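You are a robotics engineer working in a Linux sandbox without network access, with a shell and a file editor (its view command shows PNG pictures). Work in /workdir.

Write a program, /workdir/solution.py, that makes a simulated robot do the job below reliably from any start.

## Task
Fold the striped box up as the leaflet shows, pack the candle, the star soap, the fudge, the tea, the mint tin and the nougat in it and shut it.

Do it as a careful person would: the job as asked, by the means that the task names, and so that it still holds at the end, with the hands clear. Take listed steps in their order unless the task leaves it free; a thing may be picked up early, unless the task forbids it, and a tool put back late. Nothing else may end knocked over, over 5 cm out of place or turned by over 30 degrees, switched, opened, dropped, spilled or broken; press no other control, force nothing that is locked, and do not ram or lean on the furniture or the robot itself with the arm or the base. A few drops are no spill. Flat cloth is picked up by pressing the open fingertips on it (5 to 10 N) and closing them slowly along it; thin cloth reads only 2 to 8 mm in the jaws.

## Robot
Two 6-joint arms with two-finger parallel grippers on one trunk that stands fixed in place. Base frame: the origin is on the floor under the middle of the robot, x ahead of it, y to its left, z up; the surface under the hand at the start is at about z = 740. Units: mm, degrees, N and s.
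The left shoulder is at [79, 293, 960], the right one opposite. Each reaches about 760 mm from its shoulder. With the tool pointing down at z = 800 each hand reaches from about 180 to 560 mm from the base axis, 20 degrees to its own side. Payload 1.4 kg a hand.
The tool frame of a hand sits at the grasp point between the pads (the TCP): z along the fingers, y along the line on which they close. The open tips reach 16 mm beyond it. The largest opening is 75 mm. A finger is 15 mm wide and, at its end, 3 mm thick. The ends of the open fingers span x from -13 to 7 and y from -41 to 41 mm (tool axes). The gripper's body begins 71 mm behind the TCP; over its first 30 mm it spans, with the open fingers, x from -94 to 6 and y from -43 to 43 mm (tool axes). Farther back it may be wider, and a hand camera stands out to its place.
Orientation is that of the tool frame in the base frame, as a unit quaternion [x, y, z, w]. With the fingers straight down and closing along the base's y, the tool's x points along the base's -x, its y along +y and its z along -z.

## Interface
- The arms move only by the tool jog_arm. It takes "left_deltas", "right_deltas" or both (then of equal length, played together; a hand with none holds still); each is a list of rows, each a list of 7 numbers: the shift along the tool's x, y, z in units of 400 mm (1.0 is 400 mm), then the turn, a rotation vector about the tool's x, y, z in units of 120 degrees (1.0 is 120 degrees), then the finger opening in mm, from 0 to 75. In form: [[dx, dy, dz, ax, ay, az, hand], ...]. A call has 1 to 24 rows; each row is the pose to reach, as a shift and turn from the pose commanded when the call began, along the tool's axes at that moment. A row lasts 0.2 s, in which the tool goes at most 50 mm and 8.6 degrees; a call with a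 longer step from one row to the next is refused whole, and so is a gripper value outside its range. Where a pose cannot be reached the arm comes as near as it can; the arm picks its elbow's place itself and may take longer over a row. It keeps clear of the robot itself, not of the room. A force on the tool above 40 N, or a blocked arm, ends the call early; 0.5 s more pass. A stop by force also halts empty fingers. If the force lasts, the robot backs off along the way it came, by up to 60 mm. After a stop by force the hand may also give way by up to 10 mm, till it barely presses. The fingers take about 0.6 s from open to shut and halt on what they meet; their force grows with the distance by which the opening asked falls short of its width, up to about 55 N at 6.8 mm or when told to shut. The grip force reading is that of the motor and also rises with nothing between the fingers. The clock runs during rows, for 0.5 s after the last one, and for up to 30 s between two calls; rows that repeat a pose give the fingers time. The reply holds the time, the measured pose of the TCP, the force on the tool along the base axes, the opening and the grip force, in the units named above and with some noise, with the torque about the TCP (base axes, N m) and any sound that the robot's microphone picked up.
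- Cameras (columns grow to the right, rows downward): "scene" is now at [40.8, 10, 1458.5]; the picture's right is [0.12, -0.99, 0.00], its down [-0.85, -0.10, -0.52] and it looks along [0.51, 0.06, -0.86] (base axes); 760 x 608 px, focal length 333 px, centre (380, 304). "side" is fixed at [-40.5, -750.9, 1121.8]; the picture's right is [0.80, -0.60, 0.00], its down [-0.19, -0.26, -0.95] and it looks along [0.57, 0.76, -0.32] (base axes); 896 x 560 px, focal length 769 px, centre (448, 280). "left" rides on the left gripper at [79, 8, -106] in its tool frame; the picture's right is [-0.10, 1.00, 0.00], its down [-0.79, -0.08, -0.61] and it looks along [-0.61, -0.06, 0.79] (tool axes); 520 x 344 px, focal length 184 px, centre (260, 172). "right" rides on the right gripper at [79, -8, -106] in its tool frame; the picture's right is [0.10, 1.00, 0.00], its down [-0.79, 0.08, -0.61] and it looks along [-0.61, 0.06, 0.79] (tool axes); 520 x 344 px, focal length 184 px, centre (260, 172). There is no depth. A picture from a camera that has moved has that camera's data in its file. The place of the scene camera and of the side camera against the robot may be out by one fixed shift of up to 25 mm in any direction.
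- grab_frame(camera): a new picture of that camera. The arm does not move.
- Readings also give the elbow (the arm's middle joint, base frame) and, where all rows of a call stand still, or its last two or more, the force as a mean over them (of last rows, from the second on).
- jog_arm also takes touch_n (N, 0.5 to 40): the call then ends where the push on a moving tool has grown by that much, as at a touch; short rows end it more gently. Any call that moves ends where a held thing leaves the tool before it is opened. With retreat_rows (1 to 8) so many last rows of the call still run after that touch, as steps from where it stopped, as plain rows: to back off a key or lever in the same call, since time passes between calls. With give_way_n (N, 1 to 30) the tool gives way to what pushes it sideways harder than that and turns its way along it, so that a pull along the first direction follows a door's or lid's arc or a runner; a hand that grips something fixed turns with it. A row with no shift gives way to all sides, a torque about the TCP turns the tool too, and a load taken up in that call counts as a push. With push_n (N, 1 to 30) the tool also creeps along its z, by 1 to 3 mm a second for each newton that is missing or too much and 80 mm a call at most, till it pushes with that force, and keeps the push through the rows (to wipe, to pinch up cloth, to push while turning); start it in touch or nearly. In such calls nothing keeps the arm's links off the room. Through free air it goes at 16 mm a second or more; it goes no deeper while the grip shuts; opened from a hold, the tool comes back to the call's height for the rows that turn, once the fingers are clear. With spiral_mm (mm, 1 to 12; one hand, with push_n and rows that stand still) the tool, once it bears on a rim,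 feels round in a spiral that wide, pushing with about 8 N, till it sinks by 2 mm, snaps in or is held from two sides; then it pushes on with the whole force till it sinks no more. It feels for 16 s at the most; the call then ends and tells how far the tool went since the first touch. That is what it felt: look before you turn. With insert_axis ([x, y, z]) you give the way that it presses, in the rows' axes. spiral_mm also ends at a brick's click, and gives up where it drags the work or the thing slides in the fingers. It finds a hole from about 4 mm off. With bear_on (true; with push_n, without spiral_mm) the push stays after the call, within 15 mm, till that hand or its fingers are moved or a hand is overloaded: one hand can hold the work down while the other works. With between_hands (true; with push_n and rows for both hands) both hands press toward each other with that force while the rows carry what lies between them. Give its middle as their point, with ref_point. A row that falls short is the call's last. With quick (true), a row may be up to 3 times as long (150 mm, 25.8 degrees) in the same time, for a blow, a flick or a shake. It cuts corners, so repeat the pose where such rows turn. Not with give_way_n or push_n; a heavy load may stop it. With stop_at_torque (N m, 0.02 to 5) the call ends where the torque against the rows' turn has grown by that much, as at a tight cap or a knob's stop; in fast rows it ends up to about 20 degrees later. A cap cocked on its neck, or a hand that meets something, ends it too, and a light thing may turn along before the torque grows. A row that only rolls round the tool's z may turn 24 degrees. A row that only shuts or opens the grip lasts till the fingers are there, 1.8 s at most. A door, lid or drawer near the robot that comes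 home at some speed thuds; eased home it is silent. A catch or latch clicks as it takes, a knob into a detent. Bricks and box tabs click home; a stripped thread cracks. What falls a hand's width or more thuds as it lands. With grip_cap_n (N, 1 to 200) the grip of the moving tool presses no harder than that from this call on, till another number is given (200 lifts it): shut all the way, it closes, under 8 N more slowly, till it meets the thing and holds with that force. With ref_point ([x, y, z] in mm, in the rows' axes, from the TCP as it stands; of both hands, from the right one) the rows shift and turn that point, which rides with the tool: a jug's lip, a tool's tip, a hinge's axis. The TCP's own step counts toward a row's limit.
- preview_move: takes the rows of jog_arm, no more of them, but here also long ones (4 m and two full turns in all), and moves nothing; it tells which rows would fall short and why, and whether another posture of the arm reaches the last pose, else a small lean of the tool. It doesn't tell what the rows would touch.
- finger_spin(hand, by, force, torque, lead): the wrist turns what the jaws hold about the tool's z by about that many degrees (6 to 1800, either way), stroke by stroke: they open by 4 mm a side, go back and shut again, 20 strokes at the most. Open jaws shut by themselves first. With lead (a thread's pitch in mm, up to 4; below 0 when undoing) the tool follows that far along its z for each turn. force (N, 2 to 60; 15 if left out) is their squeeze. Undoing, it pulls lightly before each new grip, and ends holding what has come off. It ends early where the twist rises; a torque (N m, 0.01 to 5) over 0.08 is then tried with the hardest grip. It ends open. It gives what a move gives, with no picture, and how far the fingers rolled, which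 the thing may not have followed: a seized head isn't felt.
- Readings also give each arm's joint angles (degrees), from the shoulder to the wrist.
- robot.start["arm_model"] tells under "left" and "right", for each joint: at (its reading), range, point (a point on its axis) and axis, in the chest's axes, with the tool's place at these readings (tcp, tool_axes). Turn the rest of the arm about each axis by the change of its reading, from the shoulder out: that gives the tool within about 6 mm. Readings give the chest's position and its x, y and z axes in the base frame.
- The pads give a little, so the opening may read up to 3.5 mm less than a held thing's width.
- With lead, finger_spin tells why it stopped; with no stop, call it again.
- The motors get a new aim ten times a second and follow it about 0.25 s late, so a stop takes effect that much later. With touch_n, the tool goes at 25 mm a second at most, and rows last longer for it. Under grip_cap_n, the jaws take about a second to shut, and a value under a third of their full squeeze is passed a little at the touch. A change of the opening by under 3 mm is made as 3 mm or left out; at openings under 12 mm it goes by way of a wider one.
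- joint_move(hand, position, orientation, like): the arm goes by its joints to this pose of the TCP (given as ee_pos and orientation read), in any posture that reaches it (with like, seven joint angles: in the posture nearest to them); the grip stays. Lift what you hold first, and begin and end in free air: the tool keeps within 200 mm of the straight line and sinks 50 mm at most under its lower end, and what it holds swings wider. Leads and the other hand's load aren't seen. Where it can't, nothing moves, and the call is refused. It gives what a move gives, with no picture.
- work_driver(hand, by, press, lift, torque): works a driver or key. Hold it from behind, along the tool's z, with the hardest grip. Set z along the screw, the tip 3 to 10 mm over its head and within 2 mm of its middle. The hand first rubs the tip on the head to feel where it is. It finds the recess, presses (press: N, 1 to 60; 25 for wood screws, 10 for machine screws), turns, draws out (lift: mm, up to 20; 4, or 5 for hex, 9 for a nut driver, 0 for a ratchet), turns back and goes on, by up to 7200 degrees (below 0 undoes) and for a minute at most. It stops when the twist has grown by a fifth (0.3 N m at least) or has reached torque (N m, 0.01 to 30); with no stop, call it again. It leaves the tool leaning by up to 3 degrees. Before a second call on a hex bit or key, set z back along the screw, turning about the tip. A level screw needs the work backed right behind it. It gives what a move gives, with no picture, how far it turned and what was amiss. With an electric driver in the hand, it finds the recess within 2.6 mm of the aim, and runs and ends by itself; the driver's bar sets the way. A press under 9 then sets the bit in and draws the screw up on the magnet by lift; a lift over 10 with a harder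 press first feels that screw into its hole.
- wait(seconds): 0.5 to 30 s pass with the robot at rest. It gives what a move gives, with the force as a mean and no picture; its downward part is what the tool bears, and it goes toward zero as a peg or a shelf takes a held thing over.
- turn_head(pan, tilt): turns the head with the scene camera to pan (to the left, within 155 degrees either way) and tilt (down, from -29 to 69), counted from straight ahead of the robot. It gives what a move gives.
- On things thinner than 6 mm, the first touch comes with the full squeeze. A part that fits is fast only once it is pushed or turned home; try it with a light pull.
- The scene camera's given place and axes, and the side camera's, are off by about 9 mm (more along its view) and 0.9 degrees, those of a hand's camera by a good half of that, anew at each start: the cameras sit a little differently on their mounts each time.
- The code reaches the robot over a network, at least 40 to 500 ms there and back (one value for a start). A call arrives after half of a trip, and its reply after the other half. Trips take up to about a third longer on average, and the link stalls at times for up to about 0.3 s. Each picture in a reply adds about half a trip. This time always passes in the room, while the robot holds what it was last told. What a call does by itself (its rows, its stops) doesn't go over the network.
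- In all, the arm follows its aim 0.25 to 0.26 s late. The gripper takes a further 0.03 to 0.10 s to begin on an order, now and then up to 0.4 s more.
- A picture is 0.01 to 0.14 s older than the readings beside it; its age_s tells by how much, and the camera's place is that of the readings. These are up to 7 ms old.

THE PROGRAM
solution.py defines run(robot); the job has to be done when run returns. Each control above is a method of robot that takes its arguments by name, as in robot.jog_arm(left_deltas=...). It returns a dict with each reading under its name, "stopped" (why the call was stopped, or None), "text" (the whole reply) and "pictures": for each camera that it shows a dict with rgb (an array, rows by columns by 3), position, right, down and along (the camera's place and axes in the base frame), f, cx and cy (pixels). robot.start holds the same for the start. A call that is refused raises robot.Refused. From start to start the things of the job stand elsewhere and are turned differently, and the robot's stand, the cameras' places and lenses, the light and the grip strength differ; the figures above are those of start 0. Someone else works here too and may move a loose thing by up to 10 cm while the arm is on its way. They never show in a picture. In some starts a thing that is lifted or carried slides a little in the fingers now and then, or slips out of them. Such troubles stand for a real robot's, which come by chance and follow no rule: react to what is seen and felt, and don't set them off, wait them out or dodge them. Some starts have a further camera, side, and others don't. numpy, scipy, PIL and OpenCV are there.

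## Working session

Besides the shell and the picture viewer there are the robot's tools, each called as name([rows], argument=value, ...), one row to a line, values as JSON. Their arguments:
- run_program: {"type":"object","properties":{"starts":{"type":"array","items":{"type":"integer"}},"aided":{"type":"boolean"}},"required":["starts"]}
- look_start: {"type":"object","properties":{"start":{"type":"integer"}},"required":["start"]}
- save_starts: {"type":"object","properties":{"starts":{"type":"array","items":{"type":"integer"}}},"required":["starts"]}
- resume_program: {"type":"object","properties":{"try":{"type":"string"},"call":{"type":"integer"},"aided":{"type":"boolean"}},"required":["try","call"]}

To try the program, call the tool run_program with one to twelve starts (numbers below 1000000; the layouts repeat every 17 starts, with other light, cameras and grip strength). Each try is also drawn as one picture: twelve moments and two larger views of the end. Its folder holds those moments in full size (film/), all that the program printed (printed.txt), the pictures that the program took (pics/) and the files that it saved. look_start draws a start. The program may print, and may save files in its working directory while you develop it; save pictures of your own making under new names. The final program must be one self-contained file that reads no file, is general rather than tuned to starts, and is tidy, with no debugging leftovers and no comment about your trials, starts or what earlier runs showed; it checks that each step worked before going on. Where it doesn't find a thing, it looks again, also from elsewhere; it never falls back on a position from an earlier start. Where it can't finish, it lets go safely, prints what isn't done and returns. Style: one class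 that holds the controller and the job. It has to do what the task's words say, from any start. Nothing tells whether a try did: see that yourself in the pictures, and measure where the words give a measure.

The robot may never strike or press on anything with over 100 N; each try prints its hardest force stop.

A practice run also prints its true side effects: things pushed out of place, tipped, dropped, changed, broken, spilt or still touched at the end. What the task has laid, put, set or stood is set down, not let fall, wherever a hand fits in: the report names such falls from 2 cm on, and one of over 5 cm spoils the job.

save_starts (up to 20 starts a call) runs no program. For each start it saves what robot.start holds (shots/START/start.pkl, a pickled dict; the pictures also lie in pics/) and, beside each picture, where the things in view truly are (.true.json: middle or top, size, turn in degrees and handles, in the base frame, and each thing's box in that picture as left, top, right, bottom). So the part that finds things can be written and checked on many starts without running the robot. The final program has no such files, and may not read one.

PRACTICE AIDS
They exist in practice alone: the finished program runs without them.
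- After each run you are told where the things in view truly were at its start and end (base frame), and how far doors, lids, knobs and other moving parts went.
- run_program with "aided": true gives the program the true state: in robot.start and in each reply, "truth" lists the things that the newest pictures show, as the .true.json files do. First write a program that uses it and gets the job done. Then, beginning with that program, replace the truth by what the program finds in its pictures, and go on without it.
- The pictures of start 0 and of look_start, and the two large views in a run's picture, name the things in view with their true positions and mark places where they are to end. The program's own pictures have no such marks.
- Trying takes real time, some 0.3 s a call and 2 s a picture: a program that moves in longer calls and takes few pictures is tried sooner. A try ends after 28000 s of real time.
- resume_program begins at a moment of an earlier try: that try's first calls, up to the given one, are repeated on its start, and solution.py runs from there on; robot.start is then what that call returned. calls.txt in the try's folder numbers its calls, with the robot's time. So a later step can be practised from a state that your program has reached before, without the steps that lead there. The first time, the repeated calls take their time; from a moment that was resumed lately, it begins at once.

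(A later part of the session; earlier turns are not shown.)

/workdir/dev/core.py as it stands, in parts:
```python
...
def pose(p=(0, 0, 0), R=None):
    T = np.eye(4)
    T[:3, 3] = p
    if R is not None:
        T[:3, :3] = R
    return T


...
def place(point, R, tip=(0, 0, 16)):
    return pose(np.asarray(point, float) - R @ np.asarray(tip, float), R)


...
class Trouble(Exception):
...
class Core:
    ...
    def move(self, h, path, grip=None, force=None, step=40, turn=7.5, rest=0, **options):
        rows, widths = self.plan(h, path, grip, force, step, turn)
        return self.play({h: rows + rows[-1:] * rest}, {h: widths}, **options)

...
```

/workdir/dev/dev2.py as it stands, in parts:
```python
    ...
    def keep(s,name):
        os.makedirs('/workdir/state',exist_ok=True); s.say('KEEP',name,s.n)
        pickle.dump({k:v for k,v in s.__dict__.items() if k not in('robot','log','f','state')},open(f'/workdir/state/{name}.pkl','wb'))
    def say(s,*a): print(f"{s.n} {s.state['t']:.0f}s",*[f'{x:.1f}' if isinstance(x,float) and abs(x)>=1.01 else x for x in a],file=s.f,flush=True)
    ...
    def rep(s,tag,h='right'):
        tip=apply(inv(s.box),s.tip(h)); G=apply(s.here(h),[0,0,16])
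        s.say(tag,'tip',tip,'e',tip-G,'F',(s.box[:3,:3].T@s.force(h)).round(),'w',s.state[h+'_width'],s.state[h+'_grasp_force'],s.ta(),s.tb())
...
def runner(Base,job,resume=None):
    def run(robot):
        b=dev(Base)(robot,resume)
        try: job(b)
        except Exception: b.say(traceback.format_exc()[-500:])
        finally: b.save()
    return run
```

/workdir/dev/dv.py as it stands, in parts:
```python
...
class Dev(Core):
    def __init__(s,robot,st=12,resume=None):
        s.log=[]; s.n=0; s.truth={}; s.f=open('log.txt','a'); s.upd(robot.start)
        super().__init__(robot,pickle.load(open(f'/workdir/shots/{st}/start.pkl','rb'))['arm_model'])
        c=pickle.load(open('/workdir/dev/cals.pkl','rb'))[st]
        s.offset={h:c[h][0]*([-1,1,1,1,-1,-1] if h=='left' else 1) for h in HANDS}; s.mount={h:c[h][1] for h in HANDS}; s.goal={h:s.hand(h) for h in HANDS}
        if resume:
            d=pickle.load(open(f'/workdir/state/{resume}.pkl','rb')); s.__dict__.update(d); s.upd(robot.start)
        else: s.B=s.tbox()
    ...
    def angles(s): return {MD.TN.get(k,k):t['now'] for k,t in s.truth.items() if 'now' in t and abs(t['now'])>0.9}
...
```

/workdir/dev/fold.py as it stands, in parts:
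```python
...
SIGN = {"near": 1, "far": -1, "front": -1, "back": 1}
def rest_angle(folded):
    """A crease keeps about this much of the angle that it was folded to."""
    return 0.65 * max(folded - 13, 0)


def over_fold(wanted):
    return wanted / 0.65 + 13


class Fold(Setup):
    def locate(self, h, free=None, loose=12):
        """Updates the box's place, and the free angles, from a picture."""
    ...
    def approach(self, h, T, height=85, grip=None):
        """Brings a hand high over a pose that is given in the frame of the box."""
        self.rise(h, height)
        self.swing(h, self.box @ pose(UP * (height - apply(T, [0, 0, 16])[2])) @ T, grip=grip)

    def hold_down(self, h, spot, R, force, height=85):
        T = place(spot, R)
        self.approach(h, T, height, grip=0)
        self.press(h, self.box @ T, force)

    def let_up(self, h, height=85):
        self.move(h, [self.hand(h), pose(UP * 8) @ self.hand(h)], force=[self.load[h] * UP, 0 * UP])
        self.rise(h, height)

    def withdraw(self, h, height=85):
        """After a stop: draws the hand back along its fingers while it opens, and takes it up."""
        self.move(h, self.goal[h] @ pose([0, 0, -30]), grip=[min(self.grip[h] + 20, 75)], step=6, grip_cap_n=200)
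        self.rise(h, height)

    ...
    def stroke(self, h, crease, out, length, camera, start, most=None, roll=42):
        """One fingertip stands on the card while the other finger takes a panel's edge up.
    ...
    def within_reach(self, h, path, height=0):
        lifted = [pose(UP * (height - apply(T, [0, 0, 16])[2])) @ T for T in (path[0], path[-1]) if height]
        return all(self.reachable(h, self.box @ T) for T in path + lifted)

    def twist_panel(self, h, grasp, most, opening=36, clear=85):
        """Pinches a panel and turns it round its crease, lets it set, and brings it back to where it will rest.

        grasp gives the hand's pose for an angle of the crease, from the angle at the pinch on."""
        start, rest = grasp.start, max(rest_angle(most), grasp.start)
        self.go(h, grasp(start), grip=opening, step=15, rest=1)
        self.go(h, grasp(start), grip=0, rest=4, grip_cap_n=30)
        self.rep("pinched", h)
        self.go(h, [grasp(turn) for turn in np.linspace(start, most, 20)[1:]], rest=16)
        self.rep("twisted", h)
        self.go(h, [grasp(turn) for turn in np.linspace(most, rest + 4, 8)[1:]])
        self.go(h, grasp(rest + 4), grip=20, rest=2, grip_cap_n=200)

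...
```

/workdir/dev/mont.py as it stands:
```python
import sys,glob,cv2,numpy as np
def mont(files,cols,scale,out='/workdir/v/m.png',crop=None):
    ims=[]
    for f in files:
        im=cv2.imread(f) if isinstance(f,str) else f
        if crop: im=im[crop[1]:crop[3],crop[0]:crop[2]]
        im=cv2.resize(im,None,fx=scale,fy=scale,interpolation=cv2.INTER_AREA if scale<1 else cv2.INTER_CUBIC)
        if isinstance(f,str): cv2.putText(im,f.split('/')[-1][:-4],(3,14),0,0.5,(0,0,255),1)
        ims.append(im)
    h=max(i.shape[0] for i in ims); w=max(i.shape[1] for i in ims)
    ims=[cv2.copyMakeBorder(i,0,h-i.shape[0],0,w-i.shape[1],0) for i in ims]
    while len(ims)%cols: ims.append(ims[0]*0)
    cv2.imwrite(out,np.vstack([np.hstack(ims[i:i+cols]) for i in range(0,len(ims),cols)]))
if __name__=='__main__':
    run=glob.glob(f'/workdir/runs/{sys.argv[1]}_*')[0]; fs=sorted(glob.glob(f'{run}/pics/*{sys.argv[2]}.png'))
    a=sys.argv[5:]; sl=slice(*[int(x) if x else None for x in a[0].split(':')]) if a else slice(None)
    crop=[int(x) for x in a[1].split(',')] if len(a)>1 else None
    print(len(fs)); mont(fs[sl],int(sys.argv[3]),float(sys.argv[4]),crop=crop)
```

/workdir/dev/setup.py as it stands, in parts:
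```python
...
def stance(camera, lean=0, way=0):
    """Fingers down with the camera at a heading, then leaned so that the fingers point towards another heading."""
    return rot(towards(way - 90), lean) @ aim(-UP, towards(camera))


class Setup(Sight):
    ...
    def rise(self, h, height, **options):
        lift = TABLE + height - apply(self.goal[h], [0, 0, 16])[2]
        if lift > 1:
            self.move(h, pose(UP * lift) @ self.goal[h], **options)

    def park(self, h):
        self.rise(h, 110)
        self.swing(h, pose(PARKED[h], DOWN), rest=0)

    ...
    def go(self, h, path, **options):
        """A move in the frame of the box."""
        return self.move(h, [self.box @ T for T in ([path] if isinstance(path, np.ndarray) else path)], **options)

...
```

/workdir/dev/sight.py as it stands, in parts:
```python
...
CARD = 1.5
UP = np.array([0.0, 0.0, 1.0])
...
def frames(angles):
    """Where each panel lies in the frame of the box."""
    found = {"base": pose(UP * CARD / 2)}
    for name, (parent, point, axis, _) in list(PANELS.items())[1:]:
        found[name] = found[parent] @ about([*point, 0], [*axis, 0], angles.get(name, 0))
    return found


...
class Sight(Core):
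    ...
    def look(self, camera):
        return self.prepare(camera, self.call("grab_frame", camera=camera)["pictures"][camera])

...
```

View /workdir/v/m.png

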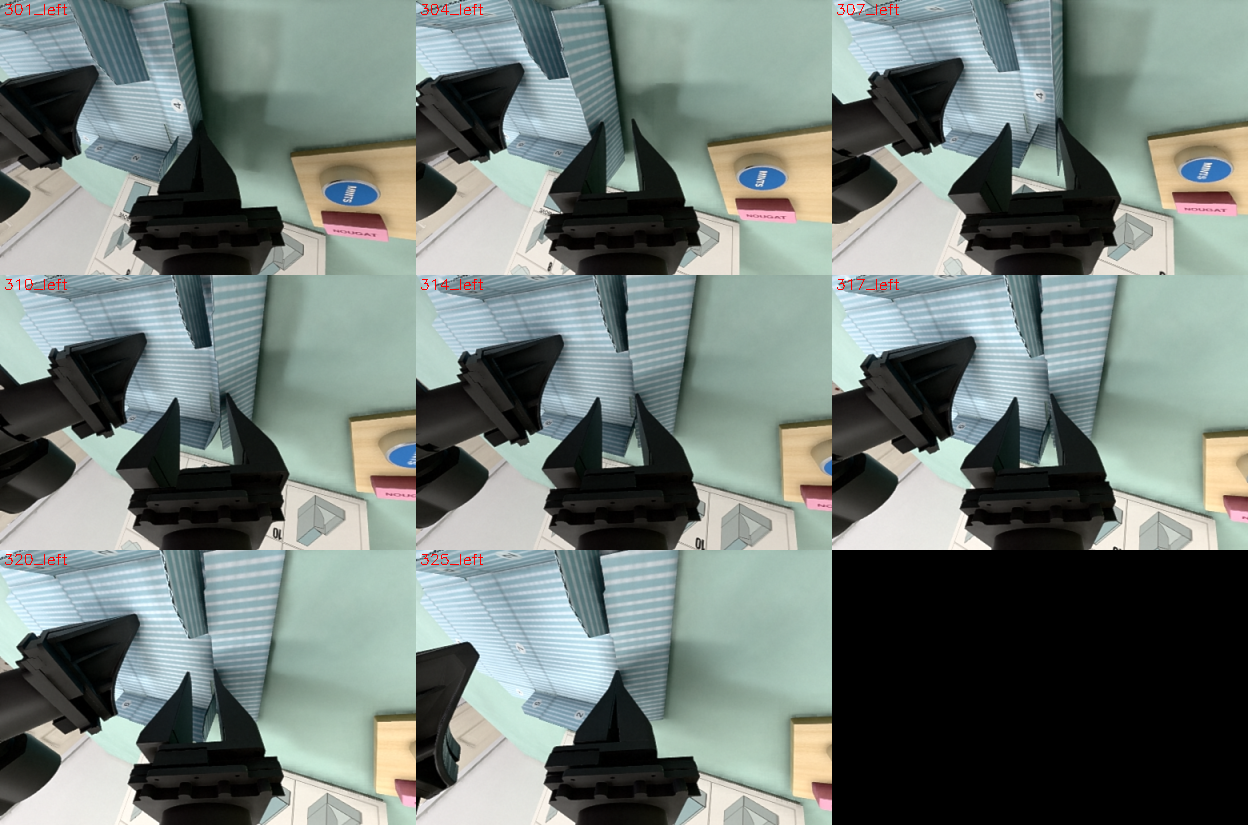

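```bash
cd /workdir; python3 - <<'EOF_PY'
s=open('dev/fold.py').read()
a=s.index("    def twist_panel(")
new='''    def choose(self, h, paths, height=75):
        """The first of these ways that the hand can go."""
        for path in paths:
            if self.within_reach(h, path, height):
                return path
        raise Trouble(f"the {h} hand can't get there")

    def grasp(self, name, spot, fingers, camera, angles=(), tilt=0):
        """The pose that pinches a panel with the fingertips at a spot; spot and directions are those of the flat blank."""
        T = frames({**self.angles, **dict(angles)})[name]
        return T @ place([*spot, 0], rot("z", tilt) @ aim(fingers, camera), (-3.5, 0, 16))

    def pinch(self, h, T, height=85, opening=40, force=25):
        """Brings the open fingers down along themselves over a panel, and shuts them on it."""
        before = T @ pose([0, 0, -30])
        self.approach(h, before, height, grip=opening)
        self.go(h, [before, T], step=15, rest=1)
        self.go(h, T, grip=0, rest=4, grip_cap_n=force)
        self.rep("pinched", h)
        if not 0.4 < self.state[h + "_width"] < 9:
            raise Trouble(f"the {h} hand didn't get the card")

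    def release(self, h, height=85, opening=20):
        self.move(h, self.goal[h], grip=opening, rest=2, grip_cap_n=200)
        self.move(h, self.goal[h] @ pose([0, 0, -30]), step=15)
        self.rise(h, height, rest=1)

    def turn_ear(self, end, row, most):
        """Pinches an ear from above, turns it round its crease and lets it set."""
        name, s = f"{end} {row} ear", SIGN[end]
        spot, rest = (s * (126 if row == "front" else 129), SIGN[row] * 106), rest_angle(most)
        path = self.choose("right", ([self.grasp(name, spot, -s * U, -s * SIGN[row] * V, {name: turn, end + " side": side})
                                      for turn in np.linspace(self.angles[name] + lead, most, 20)]
                                     for side in (90, 100, 110, 80) for lead in (0, 10, 20)))
        self.pinch("right", path[0], 75)
        self.go("right", path[1:], rest=16)
        self.rep("twisted")
        self.go("right", path[-2:-int(19 * (most - rest) / (most - self.angles[name])) - 1:-1])
        self.angles[name] = rest
        self.release("right", 90)

    def fold_ear(self, end, row, wanted, least):
        name, extra = f"{end} {row} ear", 0
        for _ in range(3):
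            self.turn_ear(end, row, over_fold(wanted) + extra)
            self.locate("right", {name: 15, end + " side": 8}, 4)
            if self.angles[name] > least:
                return
            extra += wanted - self.angles[name]
        raise Trouble(f"the {name} didn't fold")

    def bend_inner_wall(self):
        """Takes the inner wall off the table, so that it can be pinched."""
        above = place([40, -130, 0], aim(-UP, U))
        self.park("left")
        self.approach("right", above, 85, grip=75)
        self.locate("right", {"inner": 3})
        for _ in range(8):
            start = self.angles["inner"]
            if start > 40:
                return
            most = None if start < 27 else 105
            try:
                self.stroke("right", np.array([40, -126.4, 0]), -V, 50.4, U, start, most, 42 if most is None else 24)
            except Trouble:
                self.withdraw("right")
                self.approach("right", above, 85, grip=75)
            self.angles["inner"] = 48 if most else start + 14
            self.locate("right", {"inner": 15})
        raise Trouble("the inner wall didn't come up")

    def inner_wall_path(self, u, fronts, tilt):
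        """Poses that hold the inner wall, leaning outward, while the front wall stands at these angles."""
        return [self.grasp("inner", (u, -160), V, U, dict(front=front, top=0, inner=55 + front / 8 - front), tilt) for front in fronts]

    def front_ears(self):
        for end in "near", "far":
            fronts = np.linspace(0, 90, 13) if end == "far" else [0]
            path = self.choose("left", (self.inner_wall_path(-60 * SIGN[end], fronts, tilt) for tilt in (0, 12, 24)))
            self.pinch("left", path[0], force=14)
            self.fold_ear(end, "front", 82, 68)
            if end == "near":
                self.release("left")
        return path

    def roll_course(self, lean, tilt):
        """The left hand's way as it pushes the front wall upright and takes the inner wall over the ears."""
        polar = lambda out, up, radius, angle: (out + radius * cos(angle), up + radius * sin(angle))
        course = [((78, 54), 0), ((56, 56), 0)]
        course += [(polar(0, 0, 73, angle), np.clip(1.6 * (angle - 55), 0, 48)) for angle in range(55, 106, 10)]
        course += [(spot, min((6 - spot[0]) / cos(lean), 48)) for spot in (polar(-3, 54, 27, angle) for angle in range(140, 241, 10))]
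        R = rot("y", tilt) @ stance(0, lean, 90)
        return [place([0, -69.5 - out, up], R, (0, -width / 2 - 1.5, 16)) for (out, up), width in course], [width for _, width in course]

    def front_wall(self, lift):
        self.hold_down("right", [40, 15, CARD], stance(0, 32, 270), 22)
        self.rep("holder")
        self.go("left", lift[1:], step=8, rest=10)
        self.rep("lifted", "left")
        self.go("left", lift[-2:6:-1], step=8)
        self.release("left", 110)
        self.rep("released", "left")
        for lean, tilt in (22, 0), (22, 12), (22, 24), (28, 24), (30, 32):
            path, widths = self.roll_course(lean, tilt)
            if self.within_reach("left", path, 75):
                break
        self.say("roll", lean, tilt)
        self.approach("left", path[0], 110, grip=0)
        self.go("left", path[0], step=20)
        for i in range(1, len(path), 3):
            self.go("left", path[i:i + 3], grip=widths[i:i + 3], step=6)
            self.look("left")
            self.rep(f"roll {i}", "left")
        self.let_up("right")
'''
s=s[:a]+new
open('dev/fold.py','w').write(s)
EOF_PY
cat > solution.py <<'EOF_S'
import sys; sys.path.insert(0,'/workdir/dev')
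from dev2 import *
from fold import *
def job(b):
    b.bend_inner_wall(); b.keep('d'); b.lift=b.front_ears(); b.keep('e'); b.front_wall(b.lift); b.keep('f')
    b.move('left',b.goal['left'],grip=0,rest=5,grip_cap_n=30); b.look('left'); b.look('scene'); b.rep('squeezed','left')
run=runner(Fold,job,'c')
EOF_S
```

```text
(no output)
```

resume_program(try="runs/027_start12", call=187, aided=true)

```text
start 12: the program ran to its end; ended at 467 s after 35 calls; force stops 0; side effects: none; picture: runs/033_start12/film.png
truly, at the start (base frame, mm): striped box middle [349.0, -190.0, 741.0], turned 172.0 degrees; candle middle [415.0, 219.0, 759.0], turned 26.0 degrees; striped box inside top [349.0, -192.0, 742.0], turned 172.0 degrees; star soap middle [479.0, 247.0, 758.0], turned 13.0 degrees; fudge middle [444.0, 144.0, 758.0], turned 109.0 degrees; tea middle [509.0, 170.0, 759.0], turned 28.0 degrees; mint tin middle [474.0, 70.0, 758.0], turned 10.0 degrees; nougat middle [539.0, 96.0, 758.0], turned 116.0 degrees; striped box front wall middle [363.0, -96.0, 741.0], turned to -0.0 degrees (shut 90.0, open 0.0); striped box wall top middle [367.0, -68.0, 741.0], turned to -0.0 degrees (shut 90.0, open 0.0); striped box inner wall middle [371.0, -40.0, 741.0], turned to -0.0 degrees (shut 90.0, open 0.0); striped box right front ear middle [248.0, -78.0, 741.0], turned to -0.0 degrees (shut 90.0, open 0.0); striped box right side middle [233.0, -173.0, 741.0], turned to -0.0 degrees (shut 90.0, open 0.0); treats board middle [477.0, 157.0, 744.0], turned 22.0 degrees; striped box left front ear middle [479.0, -112.0, 741.0], turned to -0.0 degrees (shut 90.0, open 0.0); striped box left side middle [465.0, -207.0, 741.0], turned to -0.0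 degrees (shut 90.0, open 0.0)
truly, at the end (base frame, mm): striped box middle [403.0, -203.0, 741.0], turned 178.0 degrees; candle middle [415.0, 219.0, 759.0], turned 26.0 degrees; striped box inside top [403.0, -205.0, 742.0], turned 178.0 degrees; star soap middle [479.0, 247.0, 758.0], turned 13.0 degrees; fudge middle [444.0, 144.0, 758.0], turned 109.0 degrees; tea middle [509.0, 170.0, 759.0], turned 28.0 degrees; mint tin middle [474.0, 70.0, 758.0], turned 10.0 degrees; nougat middle [539.0, 96.0, 758.0], turned 116.0 degrees; striped box inner wall middle [408.0, -61.0, 761.0], turned to 49.6 degrees (shut 90.0, open 0.0); striped box left front ear middle [503.0, -110.0, 766.0], turned to -0.7 degrees (shut 90.0, open 0.0); striped box right front ear middle [309.0, -104.0, 766.0], turned to -0.0 degrees (shut 90.0, open 0.0); striped box wall top middle [407.0, -79.0, 741.0], turned to 1.4 degrees (shut 90.0, open 0.0); striped box front wall middle [406.0, -108.0, 741.0], turned to 0.1 degrees (shut 90.0, open 0.0); striped box right side middle [306.0, -200.0, 766.0], turned to 76.8 degrees (shut 90.0, open 0.0); striped box left side middle [499.0, -207.0, 767.0], turned to 77.8 degrees (shut 90.0, open 0.0); treats board middle [477.0, 157.0, 744.0], turned 22.0 degrees
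truly, parts that move: striped box front wall turns from 90 (shut) to 0 (open) degrees: -0 at the start, -0.2 to 0.3 on the way, 0.1 at the end; striped box wall top turns from 90 (shut) to 0 (open) degrees: -0 at the start, -0.1 to 11.6 on the way, 1.4 at the end; striped box inner wall turns from 90 (shut) to 0 (open) degrees: -0 at the start, -0.4 to 97.8 on the way, 49.6 at the end; striped box right front ear turns from 90 (shut) to 0 (open) degrees: -0 at the start, -0 to -0 on the way, -0 at the end; striped box right side turns from 90 (shut) to 0 (open) degrees: -0 at the start, -0 to 77 on the way, 76.8 at the end; striped box left front ear turns from 90 (shut) to 0 (open) degrees: -0 at the start, -0.7 to -0 on the way, -0.7 at the end; striped box left side turns from 90 (shut) to 0 (open) degrees: -0 at the start, -0 to 77.9 on the way, 77.8 at the end; striped box right back ear turns from 90 (shut) to 0 (open) degrees: -0 at the start, -0 to -0 on the way, -0 at the end
```

```bash
cd /workdir; cut -c1-200 runs/033_start12/log.txt; python3 dev/mont.py 033 left 3 0.8 -8:
```

```text
191 414s   see right 0.96 111 [ 0.  -0.7  0.2] 0.1 inner 0>2~2(-0)
196 421s light tip [  40.2 -145.     2.7] e [ 0.2 -1.7 -0.9] F [-3. -2.  8.] w 67.0 2.3 ns=77 fs=78 [402 -197 0 y177 t0]
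197 422s closed tip [  39.6 -144.5    0.7] e [-0.4 -1.3 -2.9] F [-1. -1. 21.] w 64.4 8.1 ns=77 fs=78 [402 -197 0 y177 t0]
198 427s    # ['stopped in row 14 (right hand): the held thing left the tool; the commanded pose is now the measured one']
199 428s rolled tip [  41.6 -128.7   17. ] e [ 1.6  3.7 -7.7] F [ 1. -5. 23.] w 52.2 0.1 inner=13 ns=77 fs=78 [404 -204 0 y178 t0]
202 432s   see right 0.88 66 [-0.1  6.8  0.2] 0.4 inner 16>17~2(13)
206 438s closed tip [  42.8 -136.    -2.1] e [ 2.8  5.1 -3.6] F [-1. -5. 29.] w 69.8 6.9 inner=13 ns=77 fs=78 [403 -204 0 y178 t0]
207 442s rolled tip [  44.  -123.5   14.7] e [ 4.   5.  -5.6] F [ 1.  0. 27.] w 47.9 0.0 top=9 inner=76 ns=77 fs=78 [403 -204 0 y178 t0]
210 446s   see right 0.92 83 [-0.4  2.2  0.2] -0.1 inner 31>36~2(37)
214 451s closed tip [  44.4 -126.8   -3.1] e [ 4.4  6.7 -4.6] F [-1. -3. 30.] w 69.5 6.6 top=2 inner=39 ns=77 fs=78 [403 -204 0 y178 t0]
215 454s rolled tip [  46.2 -109.9    1.6] e [ 6.2  8.6 -5.9] F [ 2. -1. 30.] w 39.2 0.0 top=12 inner=84 ns=77 fs=78 [403 -204 0 y178 t0]
216 457s shut 32 tip [  44.4 -108.8    6.7] e [ 4.4  5.9 -1.3] F [-1. -0. 25.] w 32.4 0.0 top=11 inner=98 ns=77 fs=78 [403 -203 0 y178 t0]
219 461s   see right 0.93 87 [ 1.1 -2.1  0.2] 0.1 inner 48>49~1(50)
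219 461s KEEP d 219
221 466s    # ['left hand out of reach, approached as far as the arm can: row 4 (row 4: the arm would meet the other arm; short by 4.0 mm and 0.0 degrees)']
221 466s REFUSED joint_move it found no way there; nothing moved
221 466s ^^^^^^^^^^^^^^^^^^^^^^^^^^^^^^^^^^^^^^^^^^^^^^^^^^^^^^^^^^^^^^^^^^^^^^^^^^^
  File "/workdir/dev/core.py", line 231, in move
    return self.play({h: rows + rows[-1:] * rest}, {h: widths}, **options)
           ~~~~~~~~~^^^^^^^^^^^^^^^^^^^^^^^^^^^^^^^^^^^^^^^^^^^^^^^^^^^^^^
  File "/workdir/dev/core.py", line 203, in play
    raise Trouble(why)
core.Trouble: left hand out of reach, approached as far as the arm can: row 4 (row 4: the arm would meet the other arm; short by 4.0 mm and 0.0 degrees)

0Traceback (most recent call last):
  File "/workdir/dev/mont.py", line 18, in <module>
    print(len(fs)); mont(fs[sl],int(sys.argv[3]),float(sys.argv[4]),crop=crop)
                    ~~~~^^^^^^^^^^^^^^^^^^^^^^^^^^^^^^^^^^^^^^^^^^^^^^^^^^^^^^
  File "/workdir/dev/mont.py", line 10, in mont
    h=max(i.shape[0] for i in ims); w=max(i.shape[1] for i in ims)
ValueError: max() iterable argument is empty
```

```bash
cd /workdir; python3 - <<'EOF_PY'
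s=open('dev/fold.py').read()
s=s.replace('''            self.pinch("left", path[0], force=14)
            self.fold_ear(end, "front", 82, 68)
''','''            self.approach("right", place([0, 40, 0], stance(0)), 95)
            self.pinch("left", path[0], force=14)
            self.fold_ear(end, "front", 82, 68)
''')
open('dev/fold.py','w').write(s)
EOF_PY
cat > solution.py <<'EOF_S'
import sys; sys.path.insert(0,'/workdir/dev')
from dev2 import *
from fold import *
def job(b):
    b.lift=b.front_ears(); b.keep('e'); b.front_wall(b.lift); b.keep('f')
    b.move('left',b.goal['left'],grip=0,rest=5,grip_cap_n=30); b.look('left'); b.look('scene'); b.rep('squeezed','left')
run=runner(Fold,job,'d')
EOF_S
```

```text
(no output)
```

resume_program(try="runs/033_start12", call=219, aided=true)

```text
start 12: the program ran to its end; ended at 517 s after 25 calls; force stops 0; side effects: treats inner is still touched; picture: runs/034_start12/film.png
truly, at the start (base frame, mm): striped box middle [349.0, -190.0, 741.0], turned 172.0 degrees; candle middle [415.0, 219.0, 759.0], turned 26.0 degrees; striped box inside top [349.0, -192.0, 742.0], turned 172.0 degrees; star soap middle [479.0, 247.0, 758.0], turned 13.0 degrees; fudge middle [444.0, 144.0, 758.0], turned 109.0 degrees; tea middle [509.0, 170.0, 759.0], turned 28.0 degrees; mint tin middle [474.0, 70.0, 758.0], turned 10.0 degrees; nougat middle [539.0, 96.0, 758.0], turned 116.0 degrees; striped box front wall middle [363.0, -96.0, 741.0], turned to -0.0 degrees (shut 90.0, open 0.0); striped box wall top middle [367.0, -68.0, 741.0], turned to -0.0 degrees (shut 90.0, open 0.0); striped box inner wall middle [371.0, -40.0, 741.0], turned to -0.0 degrees (shut 90.0, open 0.0); striped box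 right front ear middle [248.0, -78.0, 741.0], turned to -0.0 degrees (shut 90.0, open 0.0); striped box right side middle [233.0, -173.0, 741.0], turned to -0.0 degrees (shut 90.0, open 0.0); treats board middle [477.0, 157.0, 744.0], turned 22.0 degrees; striped box left front ear middle [479.0, -112.0, 741.0], turned to -0.0 degrees (shut 90.0, open 0.0); striped box left side middle [465.0, -207.0, 741.0], turned to -0.0 degrees (shut 90.0, open 0.0)
truly, at the end (base frame, mm): striped box middle [404.0, -207.0, 741.0], turned 178.0 degrees; candle middle [415.0, 219.0, 759.0], turned 26.0 degrees; striped box inside top [404.0, -208.0, 742.0], turned 178.0 degrees; star soap middle [479.0, 247.0, 758.0], turned 13.0 degrees; fudge middle [444.0, 144.0, 758.0], turned 109.0 degrees; tea middle [509.0, 170.0, 759.0], turned 28.0 degrees; mint tin middle [474.0, 70.0, 758.0], turned 10.0 degrees; nougat middle [539.0, 96.0, 758.0], turned 116.0 degrees; striped box inner wall middle [409.0, -66.0, 762.0], turned to 52.4 degrees (shut 90.0, open 0.0); striped box left front ear middle [504.0, -114.0, 766.0], turned to -0.6 degrees (shut 90.0, open 0.0); striped box wall top middle [408.0, -83.0, 741.0], turned to 2.4 degrees (shut 90.0, open 0.0); striped box right front ear middle [337.0, -132.0, 773.0], turned to 79.4 degrees (shut 90.0, open 0.0); striped box front wall middle [407.0, -111.0, 741.0], turned to 0.1 degrees (shut 90.0, open 0.0); striped box left side middle [501.0, -210.0, 767.0], turned to 77.8 degrees (shut 90.0, open 0.0); striped box right side middle [307.0, -204.0, 766.0], turned to 76.3 degrees (shut 90.0, open 0.0); striped box left back ear middle [498.0, -305.0, 766.0], turned to -0.7 degrees (shut 90.0, open 0.0)
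truly, parts that move: striped box front wall turns from 90 (shut) to 0 (open) degrees: -0 at the start, -0.2 to 1.6 on the way, 0.1 at the end; striped box wall top turns from 90 (shut) to 0 (open) degrees: -0 at the start, -0.1 to 11.6 on the way, 2.4 at the end; striped box inner wall turns from 90 (shut) to 0 (open) degrees: -0 at the start, -0.4 to 97.8 on the way, 52.4 at the end; striped box right front ear turns from 90 (shut) to 0 (open) degrees: -0 at the start, -0 to 139.3 on the way, 79.4 at the end; striped box right side turns from 90 (shut) to 0 (open) degrees: -0 at the start, -0 to 89.2 on the way, 76.3 at the end; striped box left front ear turns from 90 (shut) to 0 (open) degrees: -0 at the start, -0.7 to -0 on the way, -0.6 at the end; striped box left side turns from 90 (shut) to 0 (open) degrees: -0 at the start, -0 to 77.9 on the way, 77.8 at the end; striped box right back ear turns from 90 (shut) to 0 (open) degrees: -0 at the start, -0 to -0 on the way, -0 at the end
```

```bash
cd /workdir; cut -c1-200 runs/034_start12/log.txt; python3 dev/mont.py 034 left 3 0.8 -8: 2>&1 | tail -1
```

```text
224 473s pinched tip [ -58.  -143.4   31.1] e [-1.5  2.3  2.8] F [ 1. -1.  1.] w 1.8 14.9 top=2 inner=52 ns=77 fs=78 [402 -205 0 y178 t0]
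227 483s pinched tip [ 90.8 -97.6  31.6] e [-0.2  4.9 -4.1] F [1. 1. 1.] w 1.4 25.1 top=2 inner=52 ns=89 fs=78 [402 -204 0 y178 t0]
229 491s twisted tip [ 68.7 -38.9  33.5] e [ 0.8  1.6 -2.2] F [-2. -1. -1.] w 1.4 25.5 front=2 top=2 inner=53 nfe=139 ns=88 fs=78 back=-2 [405 -207 5 y178 t2]
234 497s   see right 0.93 123 [-2.2  4.4  0.1] 0.6 nfe 82>82~15(80) ns 78>78~8(76)
242 513s pinched tip [  61.9 -145.1   29.6] e [-1.6  0.6  1.3] F [ 1. -0.  0.] w 1.8 14.4 top=2 inner=52 nfe=79 ns=76 fs=78 [404 -207 0 y178 t0]
243 516s    # ['right hand out of reach, approached as far as the arm can: row 14 (row 14: the arm would meet the other arm; short by 5.0 mm and 3.0 degrees)']
244 517s ^^^^^^^^^^^^^^^^^^^^^^^^^^^^^^^^^^^^^^^^^^^^^^^^^^^^^^^^^^^^^^^^^^^^^^^^
  File "/workdir/dev/core.py", line 231, in move
    return self.play({h: rows + rows[-1:] * rest}, {h: widths}, **options)
           ~~~~~~~~~^^^^^^^^^^^^^^^^^^^^^^^^^^^^^^^^^^^^^^^^^^^^^^^^^^^^^^
  File "/workdir/dev/core.py", line 203, in play
    raise Trouble(why)
core.Trouble: right hand out of reach, approached as far as the arm can: row 14 (row 14: the arm would meet the other arm; short by 5.0 mm and 3.0 degrees)

ValueError: max() iterable argument is empty
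```

```bash
cd /workdir; python3 - <<'EOF_PY'
s=open('dev/fold.py').read()
s=s.replace("(self.inner_wall_path(-60 * SIGN[end], fronts, tilt) for tilt in (0, 12, 24)))","(self.inner_wall_path(-66 * SIGN[end], fronts, tilt) for tilt in ((0, 12) if end == \"near\" else (22, 30))))")
open('dev/fold.py','w').write(s)
EOF_PY
python3 - <<'EOF_PY'
import sys; sys.path.insert(0,'/workdir/dev')
from fold import *
R=rot("z", 22) @ aim(V,U); print(R.round(2))
EOF_PY
```

```text
[[ 0.93  0.   -0.37]
 [ 0.37  0.    0.93]
 [ 0.   -1.    0.  ]]
```

resume_program(try="runs/033_start12", call=219, aided=true)

```text
start 12: the program ran to its end; ended at 584 s after 62 calls; force stops 0; side effects: treats roll is still touched; picture: runs/035_start12/film.png
truly, at the start (base frame, mm): striped box middle [349.0, -190.0, 741.0], turned 172.0 degrees; candle middle [415.0, 219.0, 759.0], turned 26.0 degrees; striped box inside top [349.0, -192.0, 742.0], turned 172.0 degrees; star soap middle [479.0, 247.0, 758.0], turned 13.0 degrees; fudge middle [444.0, 144.0, 758.0], turned 109.0 degrees; tea middle [509.0, 170.0, 759.0], turned 28.0 degrees; mint tin middle [474.0, 70.0, 758.0], turned 10.0 degrees; nougat middle [539.0, 96.0, 758.0], turned 116.0 degrees; striped box front wall middle [363.0, -96.0, 741.0], turned to -0.0 degrees (shut 90.0, open 0.0); striped box wall top middle [367.0, -68.0, 741.0], turned to -0.0 degrees (shut 90.0, open 0.0); striped box inner wall middle [371.0, -40.0, 741.0], turned to -0.0 degrees (shut 90.0, open 0.0); striped box right front ear middle [248.0, -78.0, 741.0], turned to -0.0 degrees (shut 90.0, open 0.0); striped box right side middle [233.0, -173.0, 741.0], turned to -0.0 degrees (shut 90.0, open 0.0); treats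 board middle [477.0, 157.0, 744.0], turned 22.0 degrees; striped box left front ear middle [479.0, -112.0, 741.0], turned to -0.0 degrees (shut 90.0, open 0.0); striped box left side middle [465.0, -207.0, 741.0], turned to -0.0 degrees (shut 90.0, open 0.0)
truly, at the end (base frame, mm): striped box middle [399.0, -229.0, 741.0], turned 177.0 degrees; candle middle [415.0, 219.0, 759.0], turned 26.0 degrees; striped box inside top [399.0, -230.0, 742.0], turned 177.0 degrees; star soap middle [479.0, 247.0, 758.0], turned 13.0 degrees; fudge middle [444.0, 144.0, 758.0], turned 109.0 degrees; tea middle [509.0, 170.0, 759.0], turned 28.0 degrees; mint tin middle [474.0, 70.0, 758.0], turned 10.0 degrees; nougat middle [539.0, 96.0, 758.0], turned 116.0 degrees; striped box wall top middle [403.0, -145.0, 793.0], turned to 0.8 degrees (shut 90.0, open 0.0); striped box front wall middle [403.0, -153.0, 766.0], turned to 74.2 degrees (shut 90.0, open 0.0); striped box inner wall middle [403.0, -144.0, 821.0], turned to 14.5 degrees (shut 90.0, open 0.0); striped box left front ear middle [479.0, -167.0, 777.0], turned to 92.1 degrees (shut 90.0, open 0.0); striped box right front ear middle [325.0, -159.0, 778.0], turned to 92.0 degrees (shut 90.0, open 0.0); striped box right side middle [296.0, -224.0, 764.0], turned to 61.2 degrees (shut 90.0, open 0.0); striped box right back ear middle [291.0, -319.0, 764.0], turned to -0.0 degrees (shut 90.0, open 0.0); striped box back wall middle [395.0, -325.0, 741.0], turned to -0.0 degrees (shut 90.0, open 0.0)
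truly, parts that move: striped box front wall turns from 90 (shut) to 0 (open) degrees: -0 at the start, -0.1 to 112.1 on the way, 74.2 at the end; striped box wall top turns from 90 (shut) to 0 (open) degrees: -0 at the start, -3.4 to 9.9 on the way, 0.8 at the end; striped box inner wall turns from 90 (shut) to 0 (open) degrees: -0 at the start, -13 to 53.1 on the way, 14.5 at the end; striped box right front ear turns from 90 (shut) to 0 (open) degrees: -0 at the start, -0 to 155.1 on the way, 92 at the end; striped box right side turns from 90 (shut) to 0 (open) degrees: -0 at the start, -0 to 89.1 on the way, 61.2 at the end; striped box left front ear turns from 90 (shut) to 0 (open) degrees: -0 at the start, -0.7 to 155.1 on the way, 92.1 at the end; striped box left side turns from 90 (shut) to 0 (open) degrees: -0 at the start, -0 to 90.8 on the way, 63.4 at the end; striped box right back ear turns from 90 (shut) to 0 (open) degrees: -0 at the start, -0 to -0 on the way, -0 at the end
```

```bash
cd /workdir; cut -c1-200 runs/035_start12/log.txt | tail -n +5; python3 dev/mont.py 035 left 3 0.8 -8: 2>&1 | tail -1
```

```text
242 514s pinched tip [  67.6 -143.5   28.5] e [-1.6  1.4  1.3] F [ 0. -1.  1.] w 1.8 14.5 top=2 inner=53 nfe=79 ns=76 fs=78 [404 -207 0 y178 t0]
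245 524s pinched tip [ -90.2 -105.1   33.1] e [ 0.8  4.4 -2.6] F [1. 0. 1.] w 1.4 25.0 top=2 inner=53 nfe=79 ns=76 fs=91 [403 -208 0 y178 t0]
247 532s twisted tip [-62.4 -33.3  32.8] e [ 1.   1.9 -2.9] F [-1. -0.  0.] w 1.4 24.7 front=2 top=2 inner=52 nfe=79 ns=76 ffe=140 fs=90 [399 -212 2 y178 t1]
252 538s   see right 0.91 90 [ 2.6  4.  -0.2] -0.6 ffe 82>80~2(80) fs 79>80~1(78)
252 538s KEEP e 252
256 545s holder tip [41.9 23.1  0.8] e [ 1.9  8.1 -2.8] F [-2.  1. 18.] w 0.0 41.1 top=2 inner=53 nfe=79 ns=76 ffe=80 fs=78 [400 -211 0 y178 t0]
258 554s lifted tip [ 67.6 -86.2  87.2] e [-1.6 -3.7  0. ] F [ 2. -5.  4.] w 1.8 10.1 front=84 top=-3 inner=-13 nfe=88 ns=74 ffe=80 fs=76 [400 -211 0 y178 t0]
262 560s released tip [  77.  -134.5  108.4] e [-3.5 -1.7 -1.6] F [-0.  0. -1.] w 19.8 0.0 front=44 inner=15 nfe=80 ns=74 ffe=80 fs=76 [400 -211 0 y178 t0]
262 560s roll 22 12
266 566s roll 1 tip [  -3.4 -109.6   63.3] e [-2.7 -0.5  0.6] F [-4.  1.  1.] w 15.8 0.0 front=59 top=2 inner=19 nfe=80 ns=74 ffe=80 fs=76 [400 -211 0 y178 t0]
268 568s roll 4 tip [ -5.3 -88.4  63.2] e [-3.3 -1.6 -0.2] F [ 5. -5. -0.] w 47.9 0.2 front=88 top=2 inner=21 nfe=89 ns=72 ffe=89 fs=76 [400 -211 0 y178 t0]
270 572s roll 7 tip [ -4.7 -63.6  60.4] e [-3.2 -2.9 -0.1] F [ 3. -6.  1.] w 34.6 0.1 front=100 top=6 inner=36 nfe=120 ns=72 ffe=123 fs=76 [400 -211 0 y178 t0]
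272 573s roll 10 tip [ -5.2 -55.   52.2] e [-3.6  3.9  5.9] F [ 3. -4.  4.] w 37.8 0.5 front=108 top=8 inner=46 nfe=136 ns=71 ffe=136 fs=76 [400 -211 0 y178 t0]
274 576s roll 13 tip [ -4.8 -49.1  46.6] e [-3.4 11.6 13.1] F [-1. -1. 12.] w 34.9 0.6 front=112 top=9 inner=50 nfe=153 ns=76 ffe=153 fs=76 [400 -211 0 y178 t0]
276 577s roll 16 tip [ -4.8 -45.3  46.6] e [-3.7 20.4 21. ] F [-0. -2. 16.] w 24.8 2.6 front=112 top=10 inner=51 nfe=154 ns=76 ffe=154 fs=76 [400 -211 0 y178 t0]
278 580s KEEP f 278
281 583s squeezed tip [ -4.7 -62.2  28.4] e [-3.7  3.5  2.8] F [ 1. -0.  6.] w 0.0 45.3 front=74 inner=14 nfe=92 ns=61 ffe=92 fs=63 [399 -229 0 y177 t0]
7
```

```bash
cd /workdir; python3 - <<'EOF_PY'
s=open('dev/fold.py').read()
s=s.replace("inner=55 + front / 8 - front)","inner=55 - 0.45 * front)").replace("np.linspace(0, 90, 13) if end","np.linspace(0, 68, 13) if end")
a=s.index("        polar = lambda out"); b=s.index("        R = rot(\"y\", tilt) @ stance(0, lean, 90)")
s=s[:a]+'''        polar = lambda radius, angle: radius * np.array([cos(angle), sin(angle)])
        course = [((74, 52), 0)]
        for front, bend, width in (34, 50, 0), (44, 55, 0), (54, 60, 24), (65, 65, 48), (76, 70, 48), (86, 76, 48):
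            course.append((polar(55, front) + polar(27, front + bend), width))
        for bend in range(85, 156, 10):
            spot = polar(55, 86) + polar(27, 86 + bend)
            course.append((spot, (8 + max(110 - bend, 0) / 2 - spot[0]) / cos(lean)))
'''+s[b:]
s=s.replace('''        for i in range(1, len(path), 3):
            self.go("left", path[i:i + 3], grip=widths[i:i + 3], step=6)''','''        for i in range(1, len(path), 2):
            self.go("left", path[i:i + 2], grip=widths[i:i + 2], step=6)''')
open('dev/fold.py','w').write(s)
EOF_PY
cat > solution.py <<'EOF_S'
import sys; sys.path.insert(0,'/workdir/dev')
from dev2 import *
from fold import *
def job(b):
    b.lift=b.inner_wall_path(66,np.linspace(0,68,13),22); b.front_wall(b.lift); b.keep('f')
    b.move('left',b.goal['left'],grip=0,rest=5,grip_cap_n=30); b.look('left'); b.look('scene'); b.rep('squeezed','left')
run=runner(Fold,job,'e')
EOF_S
```

```text
(no output)
```

resume_program(try="runs/035_start12", call=252, aided=true)

```text
start 12: the program ran to its end; ended at 584 s after 30 calls; force stops 0; side effects: treats front is still touched; treats roll is still touched; treats inner is still touched; picture: runs/036_start12/film.png
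truly, at the start (base frame, mm): striped box middle [349.0, -190.0, 741.0], turned 172.0 degrees; candle middle [415.0, 219.0, 759.0], turned 26.0 degrees; striped box inside top [349.0, -192.0, 742.0], turned 172.0 degrees; star soap middle [479.0, 247.0, 758.0], turned 13.0 degrees; fudge middle [444.0, 144.0, 758.0], turned 109.0 degrees; tea middle [509.0, 170.0, 759.0], turned 28.0 degrees; mint tin middle [474.0, 70.0, 758.0], turned 10.0 degrees; nougat middle [539.0, 96.0, 758.0], turned 116.0 degrees; striped box front wall middle [363.0, -96.0, 741.0], turned to -0.0 degrees (shut 90.0, open 0.0); striped box wall top middle [367.0, -68.0, 741.0], turned to -0.0 degrees (shut 90.0, open 0.0); striped box inner wall middle [371.0, -40.0, 741.0], turned to -0.0 degrees (shut 90.0, open 0.0); striped box right front ear middle [248.0, -78.0, 741.0], turned to -0.0 degrees (shut 90.0, open 0.0); striped box right side middle [233.0, -173.0, 741.0], turned to -0.0 degrees (shut 90.0, open 0.0); treats board middle [477.0, 157.0, 744.0], turned 22.0 degrees; striped box left front ear middle [479.0, -112.0, 741.0], turned to -0.0 degrees (shut 90.0, open 0.0); striped box left side middle [465.0, -207.0, 741.0], turned to -0.0 degrees (shut 90.0, open 0.0)
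truly, at the end (base frame, mm): striped box middle [400.0, -211.0, 741.0], turned 178.0 degrees; candle middle [415.0, 219.0, 759.0], turned 26.0 degrees; striped box inside top [400.0, -212.0, 742.0], turned 178.0 degrees; star soap middle [479.0, 247.0, 758.0], turned 13.0 degrees; fudge middle [444.0, 144.0, 758.0], turned 109.0 degrees; tea middle [509.0, 170.0, 759.0], turned 28.0 degrees; mint tin middle [474.0, 70.0, 758.0], turned 10.0 degrees; nougat middle [539.0, 96.0, 758.0], turned 116.0 degrees; striped box wall top middle [402.0, -146.0, 795.0], turned to -0.7 degrees (shut 90.0, open 0.0); striped box inner wall middle [401.0, -172.0, 797.0], turned to 87.9 degrees (shut 90.0, open 0.0); striped box front wall middle [403.0, -144.0, 767.0], turned to 94.5 degrees (shut 90.0, open 0.0); striped box left front ear middle [471.0, -161.0, 770.0], turned to 119.2 degrees (shut 90.0, open 0.0); striped box right front ear middle [332.0, -156.0, 770.0], turned to 119.2 degrees (shut 90.0, open 0.0); striped box right side middle [305.0, -208.0, 767.0], turned to 81.4 degrees (shut 90.0, open 0.0); striped box right back ear middle [302.0, -303.0, 766.0], turned to -0.0 degrees (shut 90.0, open 0.0); striped box left side middle [495.0, -215.0, 767.0], turned to 81.4 degrees (shut 90.0, open 0.0)
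truly, parts that move: striped box front wall turns from 90 (shut) to 0 (open) degrees: -0 at the start, -0.1 to 94.6 on the way, 94.5 at the end; striped box wall top turns from 90 (shut) to 0 (open) degrees: -0 at the start, -0.7 to 6.5 on the way, -0.7 at the end; striped box inner wall turns from 90 (shut) to 0 (open) degrees: -0 at the start, -0 to 87.9 on the way, 87.9 at the end; striped box right front ear turns from 90 (shut) to 0 (open) degrees: -0 at the start, -0 to 139.3 on the way, 119.2 at the end; striped box right side turns from 90 (shut) to 0 (open) degrees: -0 at the start, -0 to 89.1 on the way, 81.4 at the end; striped box left front ear turns from 90 (shut) to 0 (open) degrees: -0 at the start, -0.7 to 139.5 on the way, 119.2 at the end; striped box left side turns from 90 (shut) to 0 (open) degrees: -0 at the start, -0 to 90.8 on the way, 81.4 at the end; striped box right back ear turns from 90 (shut) to 0 (open) degrees: -0 at the start, -0 to -0 on the way, -0 at the end
```

```bash
cd /workdir; cut -c1-200 runs/036_start12/log.txt; python3 dev/mont.py 036 left 3 0.8 -8: 2>&1 | tail -1
```

```text
256 545s holder tip [41.6 23.2  0.8] e [ 1.6  8.2 -2.9] F [-3. -0. 18.] w 0.0 40.0 top=2 inner=53 nfe=79 ns=76 ffe=80 fs=78 [400 -211 0 y178 t0]
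257 551s lifted tip [ 66.4 -90.7  85.2] e [-2.8 -1.2 -0.6] F [ 1. -6. -2.] w 1.8 10.4 front=62 inner=31 nfe=81 ns=75 ffe=80 fs=77 [400 -211 0 y178 t0]
261 557s released tip [  77.2 -127.   107.1] e [-3.3  0.  -2.9] F [ 0. -0. -1.] w 19.8 0.0 front=31 inner=43 nfe=80 ns=75 ffe=80 fs=77 [400 -211 0 y178 t0]
261 557s roll 22 0
265 563s roll 1 tip [  -2.2 -107.3   64.8] e [-2.2 -1.   0.4] F [ 3. -3.  0.] w 0.0 46.0 front=42 top=2 inner=54 nfe=80 ns=75 ffe=80 fs=77 [400 -211 0 y178 t0]
267 564s roll 3 tip [  -2.2 -100.7   62.2] e [-2.2 -1.7  1.3] F [ 5. -4. -1.] w 47.9 0.0 front=58 top=4 inner=69 nfe=80 ns=75 ffe=80 fs=77 [400 -211 0 y178 t0]
269 566s roll 5 tip [ -2.6 -71.7  56.4] e [-2.6 -0.4  2.8] F [ 6. -6.  2.] w 47.9 0.1 front=78 top=6 inner=77 nfe=94 ns=74 ffe=91 fs=77 [400 -211 0 y178 t0]
271 569s roll 7 tip [ -3.4 -61.4  53. ] e [-3.4  5.6  7. ] F [ 3. -3.  4.] w 42.1 0.8 front=86 top=6 inner=77 nfe=106 ns=75 ffe=103 fs=77 [400 -211 0 y178 t0]
273 570s roll 9 tip [ -3.9 -50.8  49.9] e [-3.9 13.4 11.2] F [-5.  4.  7.] w 32.8 3.8 front=93 top=6 inner=78 nfe=118 ns=79 ffe=114 fs=77 [400 -211 0 y178 t0]
275 572s roll 11 tip [ -2.8 -50.9  48.1] e [-2.8 15.7 16.5] F [-3.  1. 13.] w 28.1 8.9 front=95 top=4 inner=81 nfe=119 ns=81 ffe=118 fs=77 [400 -211 0 y178 t0]
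277 574s roll 13 tip [ -2.5 -54.2  48.4] e [-2.5 16.1 21.2] F [-3. -0. 15.] w 20.5 11.1 front=95 top=2 inner=84 nfe=119 ns=81 ffe=119 fs=77 [400 -211 0 y178 t0]
279 577s KEEP f 279
282 584s squeezed tip [ -1.7 -57.   50.1] e [-1.7 13.3 22.9] F [-1. -4. 18.] w 10.4 26.9 front=94 inner=88 nfe=119 ns=81 ffe=119 fs=81 [400 -211 0 y178 t0]
8
```

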